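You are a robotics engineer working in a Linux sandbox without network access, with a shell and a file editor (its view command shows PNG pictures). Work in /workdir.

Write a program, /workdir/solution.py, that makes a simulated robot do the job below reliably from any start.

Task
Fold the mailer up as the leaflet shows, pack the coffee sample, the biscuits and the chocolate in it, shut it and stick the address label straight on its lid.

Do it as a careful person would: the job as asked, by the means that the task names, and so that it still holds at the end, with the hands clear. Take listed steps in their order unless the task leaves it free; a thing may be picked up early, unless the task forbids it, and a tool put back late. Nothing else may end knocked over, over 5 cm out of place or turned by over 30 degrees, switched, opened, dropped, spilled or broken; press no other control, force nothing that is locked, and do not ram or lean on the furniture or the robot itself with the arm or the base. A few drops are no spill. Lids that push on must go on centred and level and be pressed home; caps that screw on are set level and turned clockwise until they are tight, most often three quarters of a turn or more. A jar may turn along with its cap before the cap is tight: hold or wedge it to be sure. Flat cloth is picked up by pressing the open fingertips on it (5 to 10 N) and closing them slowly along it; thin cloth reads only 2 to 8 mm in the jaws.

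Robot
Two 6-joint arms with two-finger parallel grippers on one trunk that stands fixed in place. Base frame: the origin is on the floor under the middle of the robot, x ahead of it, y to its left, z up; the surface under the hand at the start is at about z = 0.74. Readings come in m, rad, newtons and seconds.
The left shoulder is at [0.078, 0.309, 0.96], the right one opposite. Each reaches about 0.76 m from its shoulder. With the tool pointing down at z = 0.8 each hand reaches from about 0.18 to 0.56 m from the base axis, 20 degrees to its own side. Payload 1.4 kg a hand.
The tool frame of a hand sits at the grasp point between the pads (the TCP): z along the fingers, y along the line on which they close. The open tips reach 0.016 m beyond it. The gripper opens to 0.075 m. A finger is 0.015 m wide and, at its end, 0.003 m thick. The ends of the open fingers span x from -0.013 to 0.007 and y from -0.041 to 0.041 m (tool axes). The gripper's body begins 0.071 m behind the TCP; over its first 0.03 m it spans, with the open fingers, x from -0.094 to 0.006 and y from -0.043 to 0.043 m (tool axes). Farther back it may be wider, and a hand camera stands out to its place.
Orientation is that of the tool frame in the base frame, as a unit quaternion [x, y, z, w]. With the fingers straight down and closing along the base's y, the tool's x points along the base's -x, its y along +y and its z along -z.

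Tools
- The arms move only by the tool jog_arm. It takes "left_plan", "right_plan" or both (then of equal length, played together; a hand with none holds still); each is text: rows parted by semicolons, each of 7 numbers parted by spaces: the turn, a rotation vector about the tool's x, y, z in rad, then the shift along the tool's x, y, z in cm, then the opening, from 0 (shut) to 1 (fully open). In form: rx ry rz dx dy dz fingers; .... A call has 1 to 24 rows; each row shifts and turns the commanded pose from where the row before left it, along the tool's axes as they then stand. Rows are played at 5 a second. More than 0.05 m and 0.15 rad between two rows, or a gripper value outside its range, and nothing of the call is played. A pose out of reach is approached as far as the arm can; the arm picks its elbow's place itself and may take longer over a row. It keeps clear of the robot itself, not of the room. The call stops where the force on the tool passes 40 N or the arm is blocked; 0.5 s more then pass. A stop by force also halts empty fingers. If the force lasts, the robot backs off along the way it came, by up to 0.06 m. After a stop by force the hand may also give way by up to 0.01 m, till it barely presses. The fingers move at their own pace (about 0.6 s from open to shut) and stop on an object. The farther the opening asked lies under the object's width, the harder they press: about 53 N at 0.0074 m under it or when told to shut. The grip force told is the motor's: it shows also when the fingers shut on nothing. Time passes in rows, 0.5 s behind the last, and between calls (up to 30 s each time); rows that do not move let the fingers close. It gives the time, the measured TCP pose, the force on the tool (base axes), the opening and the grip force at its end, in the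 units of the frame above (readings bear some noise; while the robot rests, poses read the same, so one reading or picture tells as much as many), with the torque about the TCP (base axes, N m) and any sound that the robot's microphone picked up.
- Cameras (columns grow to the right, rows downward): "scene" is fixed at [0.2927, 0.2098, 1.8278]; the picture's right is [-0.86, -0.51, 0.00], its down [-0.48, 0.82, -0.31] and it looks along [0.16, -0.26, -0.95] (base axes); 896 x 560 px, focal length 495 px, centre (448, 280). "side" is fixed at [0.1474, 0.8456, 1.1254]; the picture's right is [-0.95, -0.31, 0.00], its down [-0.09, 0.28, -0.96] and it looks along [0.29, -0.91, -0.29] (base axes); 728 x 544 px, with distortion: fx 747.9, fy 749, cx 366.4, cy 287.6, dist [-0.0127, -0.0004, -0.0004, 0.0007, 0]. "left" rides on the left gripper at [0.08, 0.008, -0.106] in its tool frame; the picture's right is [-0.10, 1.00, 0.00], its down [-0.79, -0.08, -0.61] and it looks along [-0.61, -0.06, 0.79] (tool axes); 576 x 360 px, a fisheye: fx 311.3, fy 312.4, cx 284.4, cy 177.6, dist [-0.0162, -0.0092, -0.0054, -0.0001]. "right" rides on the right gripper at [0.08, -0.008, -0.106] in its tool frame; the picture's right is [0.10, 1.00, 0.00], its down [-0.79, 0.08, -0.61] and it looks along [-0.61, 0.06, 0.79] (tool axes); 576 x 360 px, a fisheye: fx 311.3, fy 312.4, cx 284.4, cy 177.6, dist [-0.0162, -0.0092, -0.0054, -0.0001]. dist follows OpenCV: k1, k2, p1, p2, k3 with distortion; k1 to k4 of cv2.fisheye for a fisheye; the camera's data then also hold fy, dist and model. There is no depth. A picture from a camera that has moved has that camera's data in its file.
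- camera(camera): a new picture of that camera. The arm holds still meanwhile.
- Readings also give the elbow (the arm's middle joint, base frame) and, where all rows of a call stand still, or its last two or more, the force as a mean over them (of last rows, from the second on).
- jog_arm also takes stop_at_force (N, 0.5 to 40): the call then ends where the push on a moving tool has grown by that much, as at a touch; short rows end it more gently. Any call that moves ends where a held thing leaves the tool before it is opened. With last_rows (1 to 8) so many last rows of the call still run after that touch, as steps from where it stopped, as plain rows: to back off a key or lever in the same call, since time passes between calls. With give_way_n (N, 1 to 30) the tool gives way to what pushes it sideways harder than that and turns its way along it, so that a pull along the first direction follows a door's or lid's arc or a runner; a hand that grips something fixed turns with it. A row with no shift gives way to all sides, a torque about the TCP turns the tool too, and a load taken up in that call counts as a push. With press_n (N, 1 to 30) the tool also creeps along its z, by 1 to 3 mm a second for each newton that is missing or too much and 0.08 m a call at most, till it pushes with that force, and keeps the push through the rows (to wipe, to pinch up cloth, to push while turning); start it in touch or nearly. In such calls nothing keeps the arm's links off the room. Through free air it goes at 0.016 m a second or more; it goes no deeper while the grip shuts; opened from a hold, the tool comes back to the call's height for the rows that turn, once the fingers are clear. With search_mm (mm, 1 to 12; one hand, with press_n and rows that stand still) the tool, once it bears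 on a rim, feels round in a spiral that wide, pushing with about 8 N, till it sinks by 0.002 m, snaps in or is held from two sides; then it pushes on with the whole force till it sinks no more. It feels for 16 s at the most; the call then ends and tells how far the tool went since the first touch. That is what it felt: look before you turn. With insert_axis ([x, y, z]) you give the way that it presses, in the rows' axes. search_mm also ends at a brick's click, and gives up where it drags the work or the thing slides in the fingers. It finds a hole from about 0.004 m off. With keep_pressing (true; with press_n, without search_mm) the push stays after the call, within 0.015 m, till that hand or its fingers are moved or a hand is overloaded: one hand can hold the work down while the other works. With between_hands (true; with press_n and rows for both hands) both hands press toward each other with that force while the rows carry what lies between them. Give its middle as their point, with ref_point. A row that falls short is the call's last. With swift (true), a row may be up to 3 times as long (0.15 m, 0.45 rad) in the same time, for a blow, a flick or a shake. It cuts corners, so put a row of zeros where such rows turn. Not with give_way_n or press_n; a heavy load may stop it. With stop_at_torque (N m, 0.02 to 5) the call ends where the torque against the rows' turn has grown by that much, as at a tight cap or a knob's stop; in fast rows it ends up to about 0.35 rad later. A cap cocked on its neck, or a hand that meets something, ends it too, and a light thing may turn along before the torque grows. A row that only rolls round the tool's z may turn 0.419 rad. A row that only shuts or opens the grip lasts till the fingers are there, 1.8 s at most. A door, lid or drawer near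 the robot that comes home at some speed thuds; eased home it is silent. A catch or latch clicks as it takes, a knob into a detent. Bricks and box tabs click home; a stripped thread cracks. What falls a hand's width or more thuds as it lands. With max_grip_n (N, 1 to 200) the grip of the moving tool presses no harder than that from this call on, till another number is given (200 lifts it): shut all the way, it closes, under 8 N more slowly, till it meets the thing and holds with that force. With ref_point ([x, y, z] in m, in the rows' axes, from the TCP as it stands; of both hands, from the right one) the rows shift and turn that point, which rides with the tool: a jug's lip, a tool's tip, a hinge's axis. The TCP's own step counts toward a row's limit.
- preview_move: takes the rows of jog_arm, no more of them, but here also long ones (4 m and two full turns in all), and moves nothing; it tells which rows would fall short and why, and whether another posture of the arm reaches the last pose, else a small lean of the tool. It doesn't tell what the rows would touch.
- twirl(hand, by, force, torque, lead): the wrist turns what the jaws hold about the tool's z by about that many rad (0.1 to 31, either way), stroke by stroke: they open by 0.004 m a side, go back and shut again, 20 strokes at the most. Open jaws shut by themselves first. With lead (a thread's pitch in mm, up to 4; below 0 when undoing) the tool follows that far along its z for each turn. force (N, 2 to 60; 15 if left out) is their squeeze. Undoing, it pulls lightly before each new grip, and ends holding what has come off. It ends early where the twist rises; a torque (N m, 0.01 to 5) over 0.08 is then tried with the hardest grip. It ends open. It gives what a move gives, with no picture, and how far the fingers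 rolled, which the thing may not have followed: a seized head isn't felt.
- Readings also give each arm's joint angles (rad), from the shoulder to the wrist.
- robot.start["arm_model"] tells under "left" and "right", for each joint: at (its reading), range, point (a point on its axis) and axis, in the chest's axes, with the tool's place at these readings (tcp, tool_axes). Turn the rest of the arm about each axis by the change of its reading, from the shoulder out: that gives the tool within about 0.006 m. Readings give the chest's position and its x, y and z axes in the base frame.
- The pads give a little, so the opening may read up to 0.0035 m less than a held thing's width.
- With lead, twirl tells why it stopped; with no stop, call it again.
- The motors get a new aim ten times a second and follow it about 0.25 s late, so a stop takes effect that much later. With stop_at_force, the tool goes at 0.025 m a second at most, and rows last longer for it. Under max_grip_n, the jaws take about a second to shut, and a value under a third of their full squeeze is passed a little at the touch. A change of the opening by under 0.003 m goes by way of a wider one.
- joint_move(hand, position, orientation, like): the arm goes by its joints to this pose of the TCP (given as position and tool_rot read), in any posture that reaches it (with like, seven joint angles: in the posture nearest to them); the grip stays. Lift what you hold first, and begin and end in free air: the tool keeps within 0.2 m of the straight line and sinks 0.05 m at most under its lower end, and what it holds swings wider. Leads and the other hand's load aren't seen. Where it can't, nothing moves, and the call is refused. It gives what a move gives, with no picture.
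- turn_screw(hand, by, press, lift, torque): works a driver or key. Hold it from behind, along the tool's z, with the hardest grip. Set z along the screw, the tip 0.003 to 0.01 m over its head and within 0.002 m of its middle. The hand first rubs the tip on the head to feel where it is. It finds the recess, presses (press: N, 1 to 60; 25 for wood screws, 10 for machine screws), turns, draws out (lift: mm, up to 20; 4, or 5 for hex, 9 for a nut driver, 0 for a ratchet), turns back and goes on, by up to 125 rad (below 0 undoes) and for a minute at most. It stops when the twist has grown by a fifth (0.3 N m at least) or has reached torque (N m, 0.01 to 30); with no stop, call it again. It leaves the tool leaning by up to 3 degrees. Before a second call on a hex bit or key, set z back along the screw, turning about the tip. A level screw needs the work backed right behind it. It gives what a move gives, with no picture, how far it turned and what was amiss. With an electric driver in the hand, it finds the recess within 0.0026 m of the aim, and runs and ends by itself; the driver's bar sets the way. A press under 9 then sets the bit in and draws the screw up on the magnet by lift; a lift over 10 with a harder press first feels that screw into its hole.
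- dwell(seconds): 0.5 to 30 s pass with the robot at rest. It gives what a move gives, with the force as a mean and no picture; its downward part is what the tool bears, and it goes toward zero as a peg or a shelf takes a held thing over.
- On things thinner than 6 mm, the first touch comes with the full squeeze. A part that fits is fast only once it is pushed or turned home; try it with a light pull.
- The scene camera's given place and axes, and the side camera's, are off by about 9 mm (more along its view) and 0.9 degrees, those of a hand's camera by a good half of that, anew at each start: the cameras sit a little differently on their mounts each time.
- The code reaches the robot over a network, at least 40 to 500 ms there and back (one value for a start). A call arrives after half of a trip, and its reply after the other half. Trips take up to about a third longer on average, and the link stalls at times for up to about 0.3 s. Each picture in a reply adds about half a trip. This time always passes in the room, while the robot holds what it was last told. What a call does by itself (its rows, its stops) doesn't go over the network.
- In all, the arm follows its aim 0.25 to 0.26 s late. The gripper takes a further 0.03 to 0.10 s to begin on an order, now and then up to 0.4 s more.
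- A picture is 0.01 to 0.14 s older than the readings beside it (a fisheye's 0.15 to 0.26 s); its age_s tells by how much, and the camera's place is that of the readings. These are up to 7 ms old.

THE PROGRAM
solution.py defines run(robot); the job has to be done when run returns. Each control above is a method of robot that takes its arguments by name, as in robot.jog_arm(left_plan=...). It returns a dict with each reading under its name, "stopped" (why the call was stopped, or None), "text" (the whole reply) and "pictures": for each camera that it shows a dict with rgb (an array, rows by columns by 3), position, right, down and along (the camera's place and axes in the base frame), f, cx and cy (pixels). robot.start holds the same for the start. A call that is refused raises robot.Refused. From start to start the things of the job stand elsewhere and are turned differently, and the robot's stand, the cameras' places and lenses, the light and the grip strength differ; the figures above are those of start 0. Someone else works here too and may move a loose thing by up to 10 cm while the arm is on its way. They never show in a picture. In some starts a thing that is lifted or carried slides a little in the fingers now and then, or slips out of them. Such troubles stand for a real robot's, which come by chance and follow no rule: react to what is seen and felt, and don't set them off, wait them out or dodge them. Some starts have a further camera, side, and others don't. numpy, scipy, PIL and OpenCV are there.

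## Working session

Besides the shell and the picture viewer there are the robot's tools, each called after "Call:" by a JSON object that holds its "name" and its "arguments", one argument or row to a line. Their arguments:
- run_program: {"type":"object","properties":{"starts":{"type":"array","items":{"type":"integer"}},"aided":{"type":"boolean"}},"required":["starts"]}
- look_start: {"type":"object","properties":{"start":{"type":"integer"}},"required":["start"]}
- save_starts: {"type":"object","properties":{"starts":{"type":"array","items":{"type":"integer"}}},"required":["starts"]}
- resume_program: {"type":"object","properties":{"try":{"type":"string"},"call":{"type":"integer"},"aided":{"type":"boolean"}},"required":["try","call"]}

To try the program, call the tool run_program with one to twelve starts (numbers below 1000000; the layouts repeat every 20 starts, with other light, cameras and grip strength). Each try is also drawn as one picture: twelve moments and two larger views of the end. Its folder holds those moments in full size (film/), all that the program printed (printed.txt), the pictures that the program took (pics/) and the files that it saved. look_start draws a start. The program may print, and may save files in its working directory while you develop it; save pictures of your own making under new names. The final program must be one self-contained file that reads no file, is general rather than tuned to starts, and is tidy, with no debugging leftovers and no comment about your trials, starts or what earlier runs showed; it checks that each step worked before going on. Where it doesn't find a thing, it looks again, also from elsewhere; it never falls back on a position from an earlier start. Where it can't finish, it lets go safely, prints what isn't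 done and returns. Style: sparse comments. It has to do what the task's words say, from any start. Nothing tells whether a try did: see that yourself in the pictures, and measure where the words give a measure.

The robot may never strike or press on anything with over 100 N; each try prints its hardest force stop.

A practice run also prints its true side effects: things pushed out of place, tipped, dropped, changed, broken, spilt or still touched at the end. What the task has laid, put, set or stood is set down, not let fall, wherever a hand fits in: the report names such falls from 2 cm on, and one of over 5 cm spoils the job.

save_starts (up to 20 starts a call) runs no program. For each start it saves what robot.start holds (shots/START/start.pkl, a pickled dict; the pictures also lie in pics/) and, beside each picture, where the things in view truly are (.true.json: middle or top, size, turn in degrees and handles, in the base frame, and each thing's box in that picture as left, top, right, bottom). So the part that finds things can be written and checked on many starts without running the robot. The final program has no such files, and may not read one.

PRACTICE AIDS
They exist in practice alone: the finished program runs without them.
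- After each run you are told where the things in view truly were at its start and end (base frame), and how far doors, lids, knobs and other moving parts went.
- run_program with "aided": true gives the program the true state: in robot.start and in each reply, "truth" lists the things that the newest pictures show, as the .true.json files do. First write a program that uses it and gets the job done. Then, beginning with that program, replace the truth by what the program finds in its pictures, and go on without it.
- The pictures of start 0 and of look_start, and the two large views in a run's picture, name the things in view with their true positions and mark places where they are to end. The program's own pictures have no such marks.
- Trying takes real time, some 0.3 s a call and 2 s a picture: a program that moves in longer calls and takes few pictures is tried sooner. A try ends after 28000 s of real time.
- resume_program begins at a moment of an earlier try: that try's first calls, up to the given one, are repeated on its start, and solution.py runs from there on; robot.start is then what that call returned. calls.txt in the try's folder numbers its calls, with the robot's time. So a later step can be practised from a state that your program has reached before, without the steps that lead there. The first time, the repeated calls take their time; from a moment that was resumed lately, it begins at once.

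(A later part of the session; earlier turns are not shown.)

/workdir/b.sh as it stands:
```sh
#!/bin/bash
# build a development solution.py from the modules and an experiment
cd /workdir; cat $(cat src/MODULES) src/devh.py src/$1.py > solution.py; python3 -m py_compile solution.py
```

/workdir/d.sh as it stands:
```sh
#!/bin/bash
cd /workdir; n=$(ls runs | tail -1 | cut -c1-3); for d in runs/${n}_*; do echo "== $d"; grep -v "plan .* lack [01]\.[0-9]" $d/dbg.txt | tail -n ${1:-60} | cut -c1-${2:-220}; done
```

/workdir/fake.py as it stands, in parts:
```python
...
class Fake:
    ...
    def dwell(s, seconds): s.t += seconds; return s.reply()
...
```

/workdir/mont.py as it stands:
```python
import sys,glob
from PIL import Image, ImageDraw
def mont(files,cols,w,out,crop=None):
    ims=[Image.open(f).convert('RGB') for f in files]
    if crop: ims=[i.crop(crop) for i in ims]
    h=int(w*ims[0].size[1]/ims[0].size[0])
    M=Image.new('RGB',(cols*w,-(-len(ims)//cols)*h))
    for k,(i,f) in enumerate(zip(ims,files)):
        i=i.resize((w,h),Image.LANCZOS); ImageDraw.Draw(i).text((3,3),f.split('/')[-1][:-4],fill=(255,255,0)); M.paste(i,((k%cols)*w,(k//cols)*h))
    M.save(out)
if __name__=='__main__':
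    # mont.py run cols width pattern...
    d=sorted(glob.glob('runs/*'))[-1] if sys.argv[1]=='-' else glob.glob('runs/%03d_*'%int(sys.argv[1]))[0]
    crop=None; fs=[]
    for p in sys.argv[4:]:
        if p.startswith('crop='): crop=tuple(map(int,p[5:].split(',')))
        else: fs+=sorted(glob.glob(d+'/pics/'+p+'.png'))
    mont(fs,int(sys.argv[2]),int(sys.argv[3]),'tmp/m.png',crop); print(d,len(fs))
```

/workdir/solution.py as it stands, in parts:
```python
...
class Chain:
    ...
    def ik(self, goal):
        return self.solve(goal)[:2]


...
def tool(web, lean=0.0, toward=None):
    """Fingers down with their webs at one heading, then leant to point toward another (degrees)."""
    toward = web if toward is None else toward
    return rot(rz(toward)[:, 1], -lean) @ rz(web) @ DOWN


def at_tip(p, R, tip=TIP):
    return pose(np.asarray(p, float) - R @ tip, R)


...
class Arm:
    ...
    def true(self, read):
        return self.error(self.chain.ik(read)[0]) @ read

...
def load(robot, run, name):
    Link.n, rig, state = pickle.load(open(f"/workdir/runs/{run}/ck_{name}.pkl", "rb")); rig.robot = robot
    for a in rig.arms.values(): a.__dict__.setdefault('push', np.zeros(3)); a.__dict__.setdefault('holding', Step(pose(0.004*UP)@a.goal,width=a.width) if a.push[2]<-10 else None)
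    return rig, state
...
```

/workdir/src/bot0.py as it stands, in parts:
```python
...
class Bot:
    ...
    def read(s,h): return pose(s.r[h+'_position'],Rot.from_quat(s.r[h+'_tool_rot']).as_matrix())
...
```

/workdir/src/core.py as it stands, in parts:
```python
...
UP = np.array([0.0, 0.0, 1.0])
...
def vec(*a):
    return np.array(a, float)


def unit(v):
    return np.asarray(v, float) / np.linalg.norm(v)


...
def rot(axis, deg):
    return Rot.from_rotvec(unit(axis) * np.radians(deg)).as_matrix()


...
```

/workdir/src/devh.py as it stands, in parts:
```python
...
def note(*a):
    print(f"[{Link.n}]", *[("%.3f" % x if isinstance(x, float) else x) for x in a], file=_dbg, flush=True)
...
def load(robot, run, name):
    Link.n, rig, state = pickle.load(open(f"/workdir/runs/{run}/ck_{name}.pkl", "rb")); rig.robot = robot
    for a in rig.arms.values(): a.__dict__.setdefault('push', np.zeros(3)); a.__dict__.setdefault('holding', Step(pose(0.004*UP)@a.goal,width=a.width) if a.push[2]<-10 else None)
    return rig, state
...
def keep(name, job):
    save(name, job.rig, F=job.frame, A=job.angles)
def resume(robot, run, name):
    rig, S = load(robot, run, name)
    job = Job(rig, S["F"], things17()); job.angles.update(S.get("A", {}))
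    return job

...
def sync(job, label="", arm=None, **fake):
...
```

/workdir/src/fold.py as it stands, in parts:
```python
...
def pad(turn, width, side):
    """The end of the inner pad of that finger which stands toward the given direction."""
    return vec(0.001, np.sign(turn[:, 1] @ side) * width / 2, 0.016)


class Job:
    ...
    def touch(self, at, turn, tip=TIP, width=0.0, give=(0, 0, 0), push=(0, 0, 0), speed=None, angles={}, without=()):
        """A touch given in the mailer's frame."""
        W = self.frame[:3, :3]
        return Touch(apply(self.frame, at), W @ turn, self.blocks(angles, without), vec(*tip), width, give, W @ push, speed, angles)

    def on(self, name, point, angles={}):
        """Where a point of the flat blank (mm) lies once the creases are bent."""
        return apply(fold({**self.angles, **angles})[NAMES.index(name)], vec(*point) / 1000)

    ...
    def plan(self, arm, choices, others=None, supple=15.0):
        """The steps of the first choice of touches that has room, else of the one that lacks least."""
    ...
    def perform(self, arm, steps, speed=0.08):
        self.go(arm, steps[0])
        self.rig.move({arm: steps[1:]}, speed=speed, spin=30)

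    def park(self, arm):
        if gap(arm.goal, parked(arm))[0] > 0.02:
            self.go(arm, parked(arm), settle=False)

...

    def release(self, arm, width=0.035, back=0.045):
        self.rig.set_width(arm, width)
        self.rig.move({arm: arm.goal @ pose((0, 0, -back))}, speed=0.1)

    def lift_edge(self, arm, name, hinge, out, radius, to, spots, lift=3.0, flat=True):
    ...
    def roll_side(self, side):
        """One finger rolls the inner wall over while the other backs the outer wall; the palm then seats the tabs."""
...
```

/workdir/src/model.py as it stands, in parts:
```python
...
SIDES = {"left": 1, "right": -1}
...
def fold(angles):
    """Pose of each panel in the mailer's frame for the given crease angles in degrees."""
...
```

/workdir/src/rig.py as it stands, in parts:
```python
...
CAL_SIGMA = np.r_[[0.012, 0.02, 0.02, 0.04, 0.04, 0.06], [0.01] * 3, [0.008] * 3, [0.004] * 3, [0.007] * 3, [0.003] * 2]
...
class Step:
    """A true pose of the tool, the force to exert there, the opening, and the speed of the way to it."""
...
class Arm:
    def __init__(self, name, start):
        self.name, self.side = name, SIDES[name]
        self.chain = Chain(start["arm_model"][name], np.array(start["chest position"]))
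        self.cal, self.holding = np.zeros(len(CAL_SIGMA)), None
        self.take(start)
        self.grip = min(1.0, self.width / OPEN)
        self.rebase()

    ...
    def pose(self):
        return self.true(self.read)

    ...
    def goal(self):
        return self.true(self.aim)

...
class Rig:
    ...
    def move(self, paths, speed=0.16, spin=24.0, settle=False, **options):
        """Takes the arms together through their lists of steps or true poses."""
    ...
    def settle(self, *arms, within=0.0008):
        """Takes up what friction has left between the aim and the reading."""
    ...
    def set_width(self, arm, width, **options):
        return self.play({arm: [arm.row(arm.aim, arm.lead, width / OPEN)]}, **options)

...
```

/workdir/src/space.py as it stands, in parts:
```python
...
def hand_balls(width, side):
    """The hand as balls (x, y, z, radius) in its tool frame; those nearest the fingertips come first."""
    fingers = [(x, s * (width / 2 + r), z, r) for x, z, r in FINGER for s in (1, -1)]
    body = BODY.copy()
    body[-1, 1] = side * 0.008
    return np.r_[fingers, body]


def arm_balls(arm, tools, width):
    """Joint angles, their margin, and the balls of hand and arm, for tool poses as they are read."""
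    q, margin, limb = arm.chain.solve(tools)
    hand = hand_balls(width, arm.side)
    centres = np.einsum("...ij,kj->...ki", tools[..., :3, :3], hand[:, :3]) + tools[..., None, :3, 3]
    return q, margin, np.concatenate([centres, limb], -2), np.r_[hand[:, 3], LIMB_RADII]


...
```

```bash
cd /workdir; ./d.sh 40 260
```

```text
== runs/062_start17
[342] upright r tip [ 19.6 -92.8  31.6] miss [ 4.6 -1.6  5.8] F [0.3 1.2 1. ] w 9.0
[344] TEXT heard: click, click
[344] seat r tip [ 18.3 -90.5  18.9] miss [3.4 0.7 2.2] F [-1.  -1.5 13.6] w 9.7
[359] right done [0.351, -0.028, 0.741] 8.000 0 back=83 front=91 Rbackear=90 Rfrontear=90 Rinner=98 Router=90 Rtop=82
[359] CHECKPOINT right
[369]   gripped 0.009
[381] CHECKPOINT wall
[384] carried [0.348, -0.038, 0.742] 0.000 0 back=83 front=91 Lbackear=86 Rbackear=90 Rfrontear=90 Rinner=99 Router=90 Rtop=81
[415] raised [0.347, -0.043, 0.742] 0.000 0 back=83 front=85 Linner=2 Ltop=39 Rbackear=90 Rfrontear=90 Rinner=99 Router=90 Rtop=81
[415] CHECKPOINT raised
[433] upright l tip [19.3 92.1 30.8] miss [4.3 0.9 5. ] F [-0.7 -0.8  0.7] w 9.0
[435] TEXT heard: click, click
[435] seat l tip [17.4 92.1 17.4] miss [2.5 0.9 0.6] F [-0.1  0.1 10.7] w 9.4
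[443] PREVIEW right hand would fall short: row 3, 4 (row 3: the arm would meet the robot's body; short by 0.016 m and 0.035 rad; no clear posture reaches the last pose from here; it does with the tool turned by [-0.105, 0.209, -0.122] rad about the base axes)
[445] Traceback (most recent call last):
  File "solution.py", line 1257, in run
    try: main(Link(robot))
         ~~~~^^^^^^^^^^^^^
  File "solution.py", line 1332, in main
    job.release(R,0.03,0.06); job.park(R); job.park(L)
    ~~~~~~~~~~~^^^^^^^^^^^^^
  File "solution.py", line 1041, in release
    self.rig.move({arm: arm.goal @ pose((0, 0, -back))}, speed=0.1)
    ~~~~~~~~~~~~~^^^^^^^^^^^^^^^^^^^^^^^^^^^^^^^^^^^^^^^^^^^^^^^^^^
  File "solution.py", line 532, in move
    stopped = self.play(rows, **options)
  File "solution.py", line 506, in play
    raise Failed(f"a move ended early: {stopped or 'the arm has no room'}")
sol.Failed: a move ended early: the arm has no room
```

```bash
cd /workdir; python3 - <<'E'
f=open('src/fold.py').read()
f=f.replace('''    def release(self, arm, width=0.035, back=0.045):
        self.rig.set_width(arm, width)
        self.rig.move({arm: arm.goal @ pose((0, 0, -back))}, speed=0.1)
''','''    def release(self, arm, width=0.035, rise=0.05):
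        self.rig.move({arm: arm.goal})
        self.rig.set_width(arm, width)
        self.rig.move({arm: pose(rise * UP) @ arm.goal}, speed=0.1)
''')
open('src/fold.py','w').write(f)
E
cat > src/x2.py <<'E'
def main(robot):
    job=resume(robot,'062_start17','raised'); rig=job.rig
    L,R=rig.left,rig.right
    job.roll_side('left')
    job.release(R); job.park(R); job.park(L)
    sync(job,'box')
    job.angles.update({f'{s} {p}':a for s in SIDES for p,a in (('outer',90),('top',81),('inner',99))})
    keep('box',job)
E
./b.sh x2; python3 fake.py | grep -v "seat\|upright" | tail -22 | cut -c1-200
```

```text
  plan left lack 1.4 left front ear choice 0
robot time 36 s, cpu 2 s
```

Call:
{"name": "resume_program", "arguments": {
  "try": "062_start17",
  "call": 415,
  "aided": true
}}

```text
start 17: the program ran to its end; ended at 700 s after 38 calls; force stops 0; side effects: none; picture: runs/063_start17/film.png
truly, at the start (base frame, m): mailer middle [0.341, -0.033, 0.741], turned -101.0 degrees; coffee sample middle [0.593, 0.288, 0.756], turned 88.0 degrees; mailer inside top [0.345, -0.034, 0.743], turned -101.0 degrees; biscuits middle [0.499, 0.302, 0.756], turned 79.0 degrees; chocolate middle [0.407, 0.305, 0.756], turned 87.0 degrees; address label middle [0.436, -0.362, 0.815], turned -101.0 degrees; mailer right outer wall middle [0.317, -0.16, 0.741], turned to -0.0 degrees (shut 90.0, open 0.0); mailer right wall top middle [0.309, -0.198, 0.741], turned to 0.0 degrees (shut 90.0, open 0.0); mailer right front ear middle [0.228, -0.13, 0.741], turned to -0.0 degrees (shut 90.0, open 0.0); mailer right back ear middle [0.41, -0.165, 0.741], turned to 0.0 degrees (shut 90.0, open 0.0); mailer front wall middle [0.249, -0.015, 0.741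], turned to 0.0 degrees (shut 90.0, open 0.0); mailer back wall middle [0.434, -0.051, 0.741], turned to -0.0 degrees (shut 90.0, open 0.0); mailer right inner wall middle [0.302, -0.235, 0.741], turned to 0.0 degrees (shut 90.0, open 0.0); mailer right lid wing middle [0.504, -0.176, 0.741], turned to 0.0 degrees (shut 90.0, open 0.0); mailer left outer wall middle [0.366, 0.093, 0.741], turned to -0.0 degrees (shut 90.0, open 0.0); mailer lid middle [0.525, -0.069, 0.741], turned to -0.0 degrees (shut 90.0, open 0.0)
truly, at the end (base frame, m): mailer middle [0.349, -0.042, 0.741], turned -90.0 degrees; coffee sample middle [0.593, 0.288, 0.756], turned 88.0 degrees; mailer inside top [0.353, -0.042, 0.743], turned -90.0 degrees; biscuits middle [0.499, 0.302, 0.756], turned 79.0 degrees; chocolate middle [0.407, 0.305, 0.756], turned 87.0 degrees; address label middle [0.436, -0.362, 0.815], turned -101.0 degrees; label feeder middle [0.476, -0.37, 0.777], turned -101.0 degrees; mailer right lid wing middle [0.423, -0.15, 0.869], turned to 0.2 degrees (shut 90.0, open 0.0); mailer right wall top middle [0.349, -0.132, 0.813], turned to 80.6 degrees (shut 90.0, open 0.0); gift goods board middle [0.499, 0.298, 0.744], turned 84.0 degrees; green t-shirt middle [0.503, 0.583, 0.784]; mailer right front ear middle [0.314, -0.132, 0.778], turned to 89.5 degrees (shut 90.0, open 0.0); mailer right outer wall middle [0.349, -0.136, 0.777], turned to 89.6 degrees (shut 90.0, open 0.0); mailer right inner wall middle [0.349, -0.128, 0.779], turned to 98.8 degrees (shut 90.0, open 0.0); mailer right back ear middle [0.386, -0.132, 0.778], turned to 89.5 degrees (shut 90.0, open 0.0); mailer left lid wing middle [0.422, 0.067, 0.869], turned to 0.2 degrees (shut 90.0, open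 0.0)
truly, parts that move: mailer right outer wall turns from 90 (shut) to 0 (open) degrees: -0 at the start, -0 to 90.3 on the way, 89.6 at the end; mailer right wall top turns from 90 (shut) to 0 (open) degrees: 0 at the start, 0 to 94.2 on the way, 80.6 at the end; mailer right front ear turns from 90 (shut) to 0 (open) degrees: -0 at the start, -0 to 89.9 on the way, 89.5 at the end; mailer right back ear turns from 90 (shut) to 0 (open) degrees: 0 at the start, 0 to 91.7 on the way, 89.5 at the end; mailer front wall turns from 90 (shut) to 0 (open) degrees: 0 at the start, 0 to 91.1 on the way, 84.6 at the end; mailer back wall turns from 90 (shut) to 0 (open) degrees: -0 at the start, -0 to 86.3 on the way, 83.7 at the end; mailer right inner wall turns from 90 (shut) to 0 (open) degrees: 0 at the start, 0 to 111.5 on the way, 98.8 at the end; mailer right lid wing turns from 90 (shut) to 0 (open) degrees: 0 at the start, 0 to 0.2 on the way, 0.2 at the end
```

```bash
cd /workdir; ./d.sh 10 260; ls runs/063*/pics | tail -3; python3 - <<'E'
import cv2,glob
a=sorted(glob.glob('/workdir/runs/063*/pics/*scene.png'))[-1]; b=sorted(glob.glob('/workdir/runs/063*/pics/*side.png'))[-1]
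A=cv2.imread(a); B=cv2.imread(b)
A=cv2.resize(A[100:460,250:730],(725,544)); import numpy as np
cv2.imwrite('/workdir/tmp/m.png',np.hstack([A,B]))
E
```

```text
== runs/063_start17
[433] upright l tip [19.  92.4 30.9] miss [4.1 1.2 5.1] F [ 0.1 -2.1  1.1] w 9.2
[435] TEXT heard: click, click
[435] seat l tip [16.9 92.3 17. ] miss [1.9 1.1 0.3] F [-0.6  0.3 10.2] w 9.3
[453] box [0.349, -0.042, 0.741] 0.000 0 Rbackear=90 Rfrontear=90 Rinner=99 Router=90 Rtop=81
[453] CHECKPOINT box
511_scene.png
512_side.json
512_side.png
```

View /workdir/tmp/m.png

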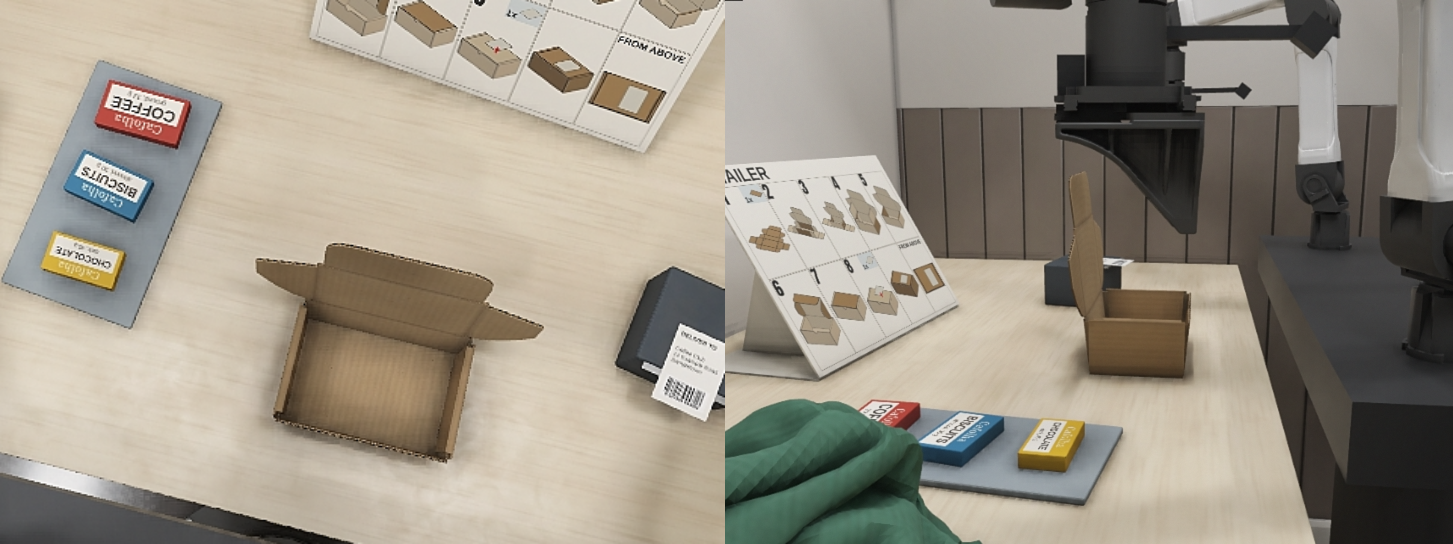

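```bash
cd /workdir; cat > tmp/h.py <<'E'
import sys,types,pickle,json,glob,os,numpy as np
os.chdir('/workdir/tmp')
sol=types.ModuleType('sol'); sys.modules['sol']=sol
exec(compile(open('/workdir/solution.py').read(),'solution.py','exec'),sol.__dict__)
globals().update({k:v for k,v in sol.__dict__.items() if not k.startswith('__')})
sol.note=lambda *a: print(*[("%.3f" % x if isinstance(x, float) else x) for x in a])
def start(n): return pickle.load(open(f'/workdir/shots/{n}/start.pkl','rb'))
def truth(n):
    T={}
    for f in glob.glob(f'/workdir/shots/{n}/**/*.true.json',recursive=True):
        j=json.load(open(f))
        for t in (j if isinstance(j,list) else j.get('things',j)): T[t['name']]=t
    return T
E
cd tmp; python3 - <<'E'
from h import *
s=start(17); a=Arm('left',s); print(np.degrees(a.chain.lo),np.degrees(a.chain.hi))
for n in range(20):
    T=truth(n); f=lambda k:(lambda t:'%.2f %.2f %4.0f'%(*t['centre'][:2],t.get('yaw',0)) if t else '-')(T.get(k))
    print(n,'|'.join(f(k) for k in('coffee sample','biscuits','chocolate','gift goods board','address label')))
for z in (0.74,0.77,0.82,0.86,0.9):
    out=[]
    for lean in (0,10,20,30,45,60,75,90):
        r=[x for x in np.arange(.1,.9,.005) if a.chain.ik(at_tip((0.06+x,0.3,z),tool(0,lean)))[1]>0.05]
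        out.append('%d:%.2f-%.2f'%(lean,min(r),max(r)) if r else '-')
    print(z,*out)
print(truth(17)['coffee sample'])
E
```

```text
[-148.  -88.    2.  -88.    2. -118.] [173. 118. 175.  88. 178. 118.]
0 0.57 0.11    2|0.58 0.21   -7|0.58 0.30    1|-|0.42 -0.49 -104
1 0.29 0.32  -79|0.38 0.33  -88|0.47 0.35  -80|-|0.40 -0.36 -103
2 0.42 0.21 -101|0.51 0.18 -110|0.60 0.17 -102|-|0.40 -0.54  -65
3 0.57 0.36  107|0.48 0.34   98|0.39 0.32  106|-|0.47 -0.40  -60
4 0.41 0.26  -80|0.50 0.27  -89|0.59 0.28  -81|-|0.52 -0.45  -82
5 0.62 0.32   92|0.52 0.32   83|0.43 0.32   91|-|0.43 -0.43  -99
6 0.52 0.31  -99|0.61 0.29 -108|0.71 0.27 -100|-|0.38 -0.43  -83
7 0.49 0.39  -88|0.58 0.38  -97|0.68 0.39  -89|-|0.38 -0.34  -62
8 0.33 0.38  -90|0.42 0.36  -99|0.51 0.36  -91|0.42 0.37  -94|0.43 -0.35  -95
9 0.61 0.28   85|0.52 0.30   76|0.43 0.30   84|-|0.45 -0.43 -126
10 0.62 0.30   85|0.52 0.32   76|0.43 0.33   84|-|0.47 -0.46  -85
11 0.52 0.39  -93|0.61 0.38 -102|0.71 0.37  -94|-|0.42 -0.34  -62
12 0.41 0.31 -105|0.49 0.28 -114|0.58 0.26 -106|-|0.56 -0.41 -123
13 0.65 0.21   88|0.56 0.23   79|0.47 0.23   87|-|0.46 -0.47  -87
14 0.58 0.14    4|0.58 0.23   -5|0.57 0.33    3|-|0.49 -0.47  -77
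15 0.44 0.28  -78|0.53 0.29  -87|0.62 0.30  -79|-|0.42 -0.43 -112
16 0.44 0.30  -91|0.53 0.29 -100|0.62 0.29  -92|-|0.49 -0.38  -94
17 0.59 0.29   88|0.50 0.30   79|0.41 0.30   87|-|0.44 -0.36 -101
18 0.74 0.20   79|0.65 0.23   70|0.55 0.24   78|-|0.47 -0.49 -107
19 0.43 0.36  -76|0.53 0.37  -85|0.62 0.40  -77|0.53 0.38  -80|0.51 -0.31 -104
0.74 0:0.10-0.48 10:0.12-0.52 20:0.16-0.57 30:0.21-0.61 45:0.27-0.67 60:0.36-0.72 75:0.50-0.75 90:0.62-0.75
0.77 0:0.10-0.47 10:0.10-0.52 20:0.14-0.57 30:0.20-0.61 45:0.27-0.67 60:0.32-0.72 75:0.48-0.75 90:0.61-0.76
0.82 0:0.10-0.47 10:0.10-0.51 20:0.10-0.56 30:0.10-0.60 45:0.24-0.67 60:0.32-0.72 75:0.42-0.76 90:0.58-0.77
0.86 0:0.10-0.45 10:0.10-0.50 20:0.10-0.54 30:0.10-0.59 45:0.15-0.66 60:0.30-0.72 75:0.36-0.76 90:0.55-0.78
0.9 0:0.10-0.44 10:0.10-0.48 20:0.10-0.53 30:0.10-0.58 45:0.13-0.65 60:0.20-0.71 75:0.35-0.76 90:0.50-0.78
{'name': 'coffee sample', 'centre': [0.593, 0.288, 0.756], 'size': [0.1, 0.056, 0.017], 'yaw': 88.0, 'tilt': 0, 'foot_top_z': [0.748, 0.765]}
```

```bash
cd /workdir; python3 - <<'E'
s=open('src/space.py').read()
s=s.replace('''    hand = hand_balls(width, arm.side)
    centres = np.einsum''','''    hand = np.r_[hand_balls(width, arm.side), arm.load]
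    centres = np.einsum''')
open('src/space.py','w').write(s)
s=open('src/rig.py').read()
s=s.replace("self.cal, self.holding = np.zeros(len(CAL_SIGMA)), None","self.cal, self.holding, self.load = np.zeros(len(CAL_SIGMA)), None, np.zeros((0, 4))")
open('src/rig.py','w').write(s)
d=open('src/devh.py').read()
d=d.replace("a.__dict__.setdefault('push', np.zeros(3));","a.__dict__.setdefault('load', np.zeros((0, 4))); a.__dict__.setdefault('push', np.zeros(3));")
open('src/devh.py','w').write(d)
E
cat > src/lid.py <<'E'

    def lid_turn(self, arm, lean):
        """Fingers astride the upright lid, pointing down and inward from the hand's own side."""
        return rot((0, -1, 0), self.angles["back"] + self.angles["lid"] - 90) @ tool(-arm.side * 90, lean)

    def pinch_lid(self, arm):
        def touches(lean):
            turn, at = self.lid_turn(arm, lean), self.on("lid", (228, arm.side * 60, 0))
            return [self.touch(at - d * turn[:, 2], turn, width=0.04) for d in (0.06, 0)]

        self.perform(arm, self.plan(arm, map(touches, (55, 62, 48))))
        self.rig.settle(arm, within=0.0015)
        self.rig.set_width(arm, 0)
        note("  pinched", arm.width)
        self.rig.move({arm: Step(arm.goal, -5 * UP)})

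    def fold_wing(self, arm):
        """One finger swings the wing round, then both pinch it against the lid, and stay there."""
        name, s, now = f"{arm.name} wing", arm.side, self.angles[f"{arm.name} wing"]

        def touches(lean):
            turn = self.lid_turn(arm, lean)

            def along(a, radius, off, width, force=0.0):
                at, face = (self.on(name, (186, s * (81.5 + radius), z - off), {name: a}) for z in (0, 1))
                return self.touch(at, turn, pad(turn, width, vec(-1, 0, 0)), width, push=force * unit(face - at),
                                  angles={name: a}, without=(name,) * bool(force))

            path = [along(now, radius, 22, 0.05) for radius in (80, 45)]
            for a, radius, off, width in ((10, 45, 5, 0.05), (35, 45, 4, 0.05), (60, 44, 3, 0.05), (85, 40, 2, 0.05),
                                          (110, 35, 2, 0.042), (135, 31, 2, 0.03), (155, 24, 2, 0.018), (172, 17, 2, 0.008)):
                if a > now:
                    path.append(along(a, radius, off, width, 2.0 if a < 150 else 0.1))
            return path

        steps = self.plan(arm, map(touches, (60, 54, 66, 48)))
        self.perform(arm, steps, 0.05)
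        self.rig.set_width(arm, 0)
        note("  wing pinched", arm.width)
        self.rig.move({arm: Step(arm.goal, -5 * UP)})
        self.angles[name] = 175.0

    def leave_wing(self, arm):
        name = f"{arm.name} wing"
        front = -self.frame[:3, 0]
        self.rig.move({arm: arm.goal})
        self.rig.move({arm: Step(pose(0.008 * front) @ arm.goal, width=0.04)}, speed=0.02)
        self.rig.move({arm: arm.goal @ pose((0, 0, -0.06))}, speed=0.08)
        self.angles[name] = 100.0

    def tuck_touch(self, arm, lid, tuck, radius, off, lean, width, force=0.0, aside=0.0, v=0):
        """The nearer finger's end on the tuck flap's outside."""
        angles = {"lid": lid, "tuck": tuck}
        at, face = (self.on("tuck", (243.5 + radius, v, z - off), angles) for z in (0, 1))
        turn = rot((0, -1, 0), lean) @ tool(-arm.side * 90, aside)
        return self.touch(at, turn, pad(turn, width, vec(-1, 0, 0)), width, (0, 20, 0), force * unit(face - at), angles=angles,
                          without=("tuck", "lid") * bool(force))

    def bend_tuck(self, arm):
        lid, now = self.angles["lid"], self.angles["tuck"]

        def touches(aside):
            path = [self.tuck_touch(arm, lid, now, radius, 22, 0, 0, aside=aside, v=arm.side * 20) for radius in (85, 42)]
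            for a, off, force in ((10, 6, 2), (35, 5, 2), (60, 4, 2), (85, 2, 2), (108, 1.5, 2), (85, 2, 0.01), (62, 14, 0)):
                path.append(self.tuck_touch(arm, lid, max(a, now), 40, off, 0, 0, force, aside, arm.side * 20))
            return path

        steps = self.plan(arm, map(touches, (20, 35, 5)))
        self.perform(arm, steps[:-2], 0.05)
        self.rig.robot.dwell(seconds=2)
        self.rig.move({arm: steps[-2:]}, speed=0.06)
        self.angles["tuck"] = 62.0

    def shut_lid(self, arm):
        """One finger draws the lid down by its tuck flap and steers that in; the other then presses it home."""
        upright, now = 90 - self.angles["back"], self.angles["tuck"]

        def touches(aside):
            path = [self.tuck_touch(arm, self.angles["lid"], now, 28, off, 0, 0.06, aside=aside) for off in (30, 6)]
            for lid, tuck, radius, lean, width, force in ((10, 4, 28, 0, 0.06, 0.5), (25, 8, 28, 0, 0.06, 1), (40, 16, 28, 4, 0.06, 1.5),
                                                          (50, 30, 28, 10, 0.06, 2), (58, 42, 28, 15, 0.06, 2.5), (68, 43, 26, 20, 0.06, 2.5),
                                                          (77, 41, 20, 15, 0.06, 2.5)):
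                path.append(self.tuck_touch(arm, upright + lid, 62 + tuck, radius, 1.5, lean, width, force, aside))
            return path

        steps = self.plan(arm, map(touches, (10, 25, 0)))
        self.perform(arm, steps, 0.04)
E
echo "src/core.py src/model.py src/rig.py src/space.py src/calib.py src/fold.py src/lid.py" > src/MODULES
cat > src/x2.py <<'E'
def main(robot):
    job=resume(robot,'063_start17','box'); rig=job.rig
    L,R=rig.left,rig.right
    job.pinch_lid(R)
    job.fold_wing(L)
    sync(job,'wing',L)
    job.release(R,0.03,0.0); rig.move({R:R.goal@pose((0,0,-0.06))})
    job.fold_wing(R)
    sync(job,'wing',R)
    keep('wings',job)
    job.leave_wing(L)
    sync(job,'left',L)
    job.bend_tuck(L)
    sync(job,'tuck',L)
    job.leave_wing(R); job.park(R)
    sync(job,'tuck',L)
    keep('tuck',job)
    if FAKE: job.shut_lid(L)
E
./b.sh x2; python3 fake.py | tail -22 | cut -c1-200
```

```text
  plan right lack 0.0  choice 0
  pinched 0.000
  plan left lack 1.6 tuck choice 0
  wing pinched 0.000
  plan right lack 0.0  choice 0
  wing pinched 0.000
  plan left lack 0.0  choice 1
  plan left lack 0.0  choice 1
robot time 61 s, cpu 4 s
```

Call:
{"name": "resume_program", "arguments": {
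  "try": "063_start17",
  "call": 453,
  "aided": true
}}

```text
start 17: the program ran to its end; ended at 799 s after 104 calls; force stops 0; side effects: none; picture: runs/064_start17/film.png
truly, at the start (base frame, m): mailer middle [0.341, -0.033, 0.741], turned -101.0 degrees; coffee sample middle [0.593, 0.288, 0.756], turned 88.0 degrees; mailer inside top [0.345, -0.034, 0.743], turned -101.0 degrees; biscuits middle [0.499, 0.302, 0.756], turned 79.0 degrees; chocolate middle [0.407, 0.305, 0.756], turned 87.0 degrees; address label middle [0.436, -0.362, 0.815], turned -101.0 degrees; mailer right outer wall middle [0.317, -0.16, 0.741], turned to -0.0 degrees (shut 90.0, open 0.0); mailer right wall top middle [0.309, -0.198, 0.741], turned to 0.0 degrees (shut 90.0, open 0.0); mailer right front ear middle [0.228, -0.13, 0.741], turned to -0.0 degrees (shut 90.0, open 0.0); mailer right back ear middle [0.41, -0.165, 0.741], turned to 0.0 degrees (shut 90.0, open 0.0); mailer front wall middle [0.249, -0.015, 0.741], turned to 0.0 degrees (shut 90.0, open 0.0); mailer back wall middle [0.434, -0.051, 0.741], turned to -0.0 degrees (shut 90.0, open 0.0); mailer right inner wall middle [0.302, -0.235, 0.741], turned to 0.0 degrees (shut 90.0, open 0.0); mailer right lid wing middle [0.504, -0.176, 0.741], turned to 0.0 degrees (shut 90.0, open 0.0); mailer left outer wall middle [0.366, 0.093, 0.741], turned to -0.0 degrees (shut 90.0, open 0.0); mailer lid middle [0.525, -0.069, 0.741], turned to -0.0 degrees (shut 90.0, open 0.0)
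truly, at the end (base frame, m): mailer middle [0.296, -0.059, 0.741], turned -68.0 degrees; coffee sample middle [0.593, 0.288, 0.756], turned 88.0 degrees; mailer inside top [0.3, -0.058, 0.743], turned -68.0 degrees; biscuits middle [0.499, 0.302, 0.756], turned 79.0 degrees; chocolate middle [0.407, 0.305, 0.756], turned 87.0 degrees; address label middle [0.436, -0.362, 0.815], turned -101.0 degrees; mailer tuck flap middle [0.368, -0.03, 0.958], turned to 5.3 degrees (shut 90.0, open 0.0); mailer lid middle [0.363, -0.032, 0.869], turned to 1.4 degrees (shut 90.0, open 0.0); mailer left lid wing middle [0.31, 0.029, 0.872], turned to 103.1 degrees (shut 90.0, open 0.0); mailer right lid wing middle [0.368, -0.112, 0.872], turned to 103.4 degrees (shut 90.0, open 0.0); mailer back wall middle [0.354, -0.035, 0.777], turned to 83.4 degrees (shut 90.0, open 0.0); mailer left wall top middle [0.261, 0.024, 0.813], turned to 80.5 degrees (shut 90.0, open 0.0); mailer right wall top middle [0.33, -0.143, 0.813], turned to 80.7 degrees (shut 90.0, open 0.0); mailer left back ear middle [0.295, 0.038, 0.778], turned to 89.5 degrees (shut 90.0, open 0.0); mailer left inner wall middle [0.263, 0.02, 0.779], turned to 98.8 degrees (shut 90.0, open 0.0); mailer right inner wall middle [0.329, -0.139, 0.779], turned to 98.7 degrees (shut 90.0, open 0.0)
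truly, parts that move: mailer right outer wall turns from 90 (shut) to 0 (open) degrees: -0 at the start, -0 to 90.3 on the way, 89.6 at the end; mailer right wall top turns from 90 (shut) to 0 (open) degrees: 0 at the start, 0 to 81.4 on the way, 80.7 at the end; mailer right front ear turns from 90 (shut) to 0 (open) degrees: -0 at the start, -0 to 89.9 on the way, 89.5 at the end; mailer right back ear turns from 90 (shut) to 0 (open) degrees: 0 at the start, 0 to 89.9 on the way, 89.5 at the end; mailer front wall turns from 90 (shut) to 0 (open) degrees: 0 at the start, 0 to 84.6 on the way, 84.6 at the end; mailer back wall turns from 90 (shut) to 0 (open) degrees: -0 at the start, -0 to 83.7 on the way, 83.4 at the end; mailer right inner wall turns from 90 (shut) to 0 (open) degrees: 0 at the start, 0 to 99 on the way, 98.7 at the end; mailer right lid wing turns from 90 (shut) to 0 (open) degrees: 0 at the start, 0 to 172 on the way, 103.4 at the end
```

```bash
cd /workdir; ./d.sh 30 200; python3 mont.py - 3 480 'pics/*side' crop=200,60,600,440
```

```text
== runs/064_start17
[469]   pinched 0.002
[485]   wing pinched 0.003
[490] wing [0.348, -0.046, 0.743] 0.000 1 back=84 Lbackear=90 Linner=99 Louter=90 Ltop=81 Lwing=172 Rtop=81
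[512]   wing pinched 0.002
[517] wing [0.35, -0.044, 0.744] 2.000 2 Lbackear=90 Linner=99 Ltop=81 Lwing=172 lid=2 Rbackear=90 Rinner=99 Router=90 Rtop=81 Rwing=172
[517] CHECKPOINT wings
[526] left [0.351, -0.043, 0.743] 2.000 2 back=83 Ltop=80 Lwing=104 lid=2 Rbackear=90 Rinner=99 Router=90 Rtop=81 Rwing=172
[538] STOPPED stopped in row 15 (right hand): the held thing left the tool; the commanded pose is now the measured one
[546] tuck [0.296, -0.059, 0.741] 22.000 0 back=83 Lwing=103 Rbackear=90 Rfrontear=90 Rinner=99 Router=90 Rtop=81 Rwing=103 tuck=5
[557] tuck [0.296, -0.059, 0.741] 22.000 0 back=83 Lbackear=90 Linner=99 Ltop=80 Lwing=103 Rbackear=90 Rtop=81 Rwing=103 tuck=5
[557] CHECKPOINT tuckTraceback (most recent call last):
  File "/workdir/mont.py", line 18, in <module>
    mont(fs,int(sys.argv[2]),int(sys.argv[3]),'tmp/m.png',crop); print(d,len(fs))
    ~~~~^^^^^^^^^^^^^^^^^^^^^^^^^^^^^^^^^^^^^^^^^^^^^^^^^^^^^^^
  File "/workdir/mont.py", line 6, in mont
    h=int(w*ims[0].size[1]/ims[0].size[0])
            ~~~^^^
IndexError: list index out of range
```

View /workdir/tmp/m.png

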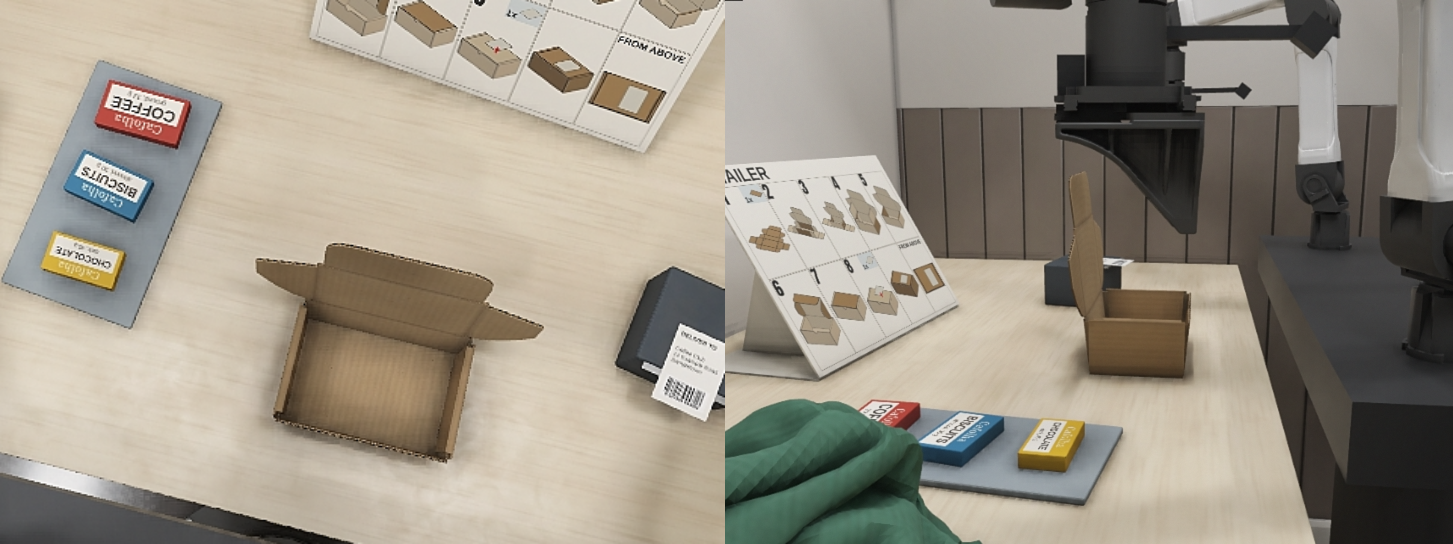

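```bash
cd /workdir; python3 mont.py - 3 440 '*side' crop=150,40,600,440
```

```text
runs/064_start17 6
```

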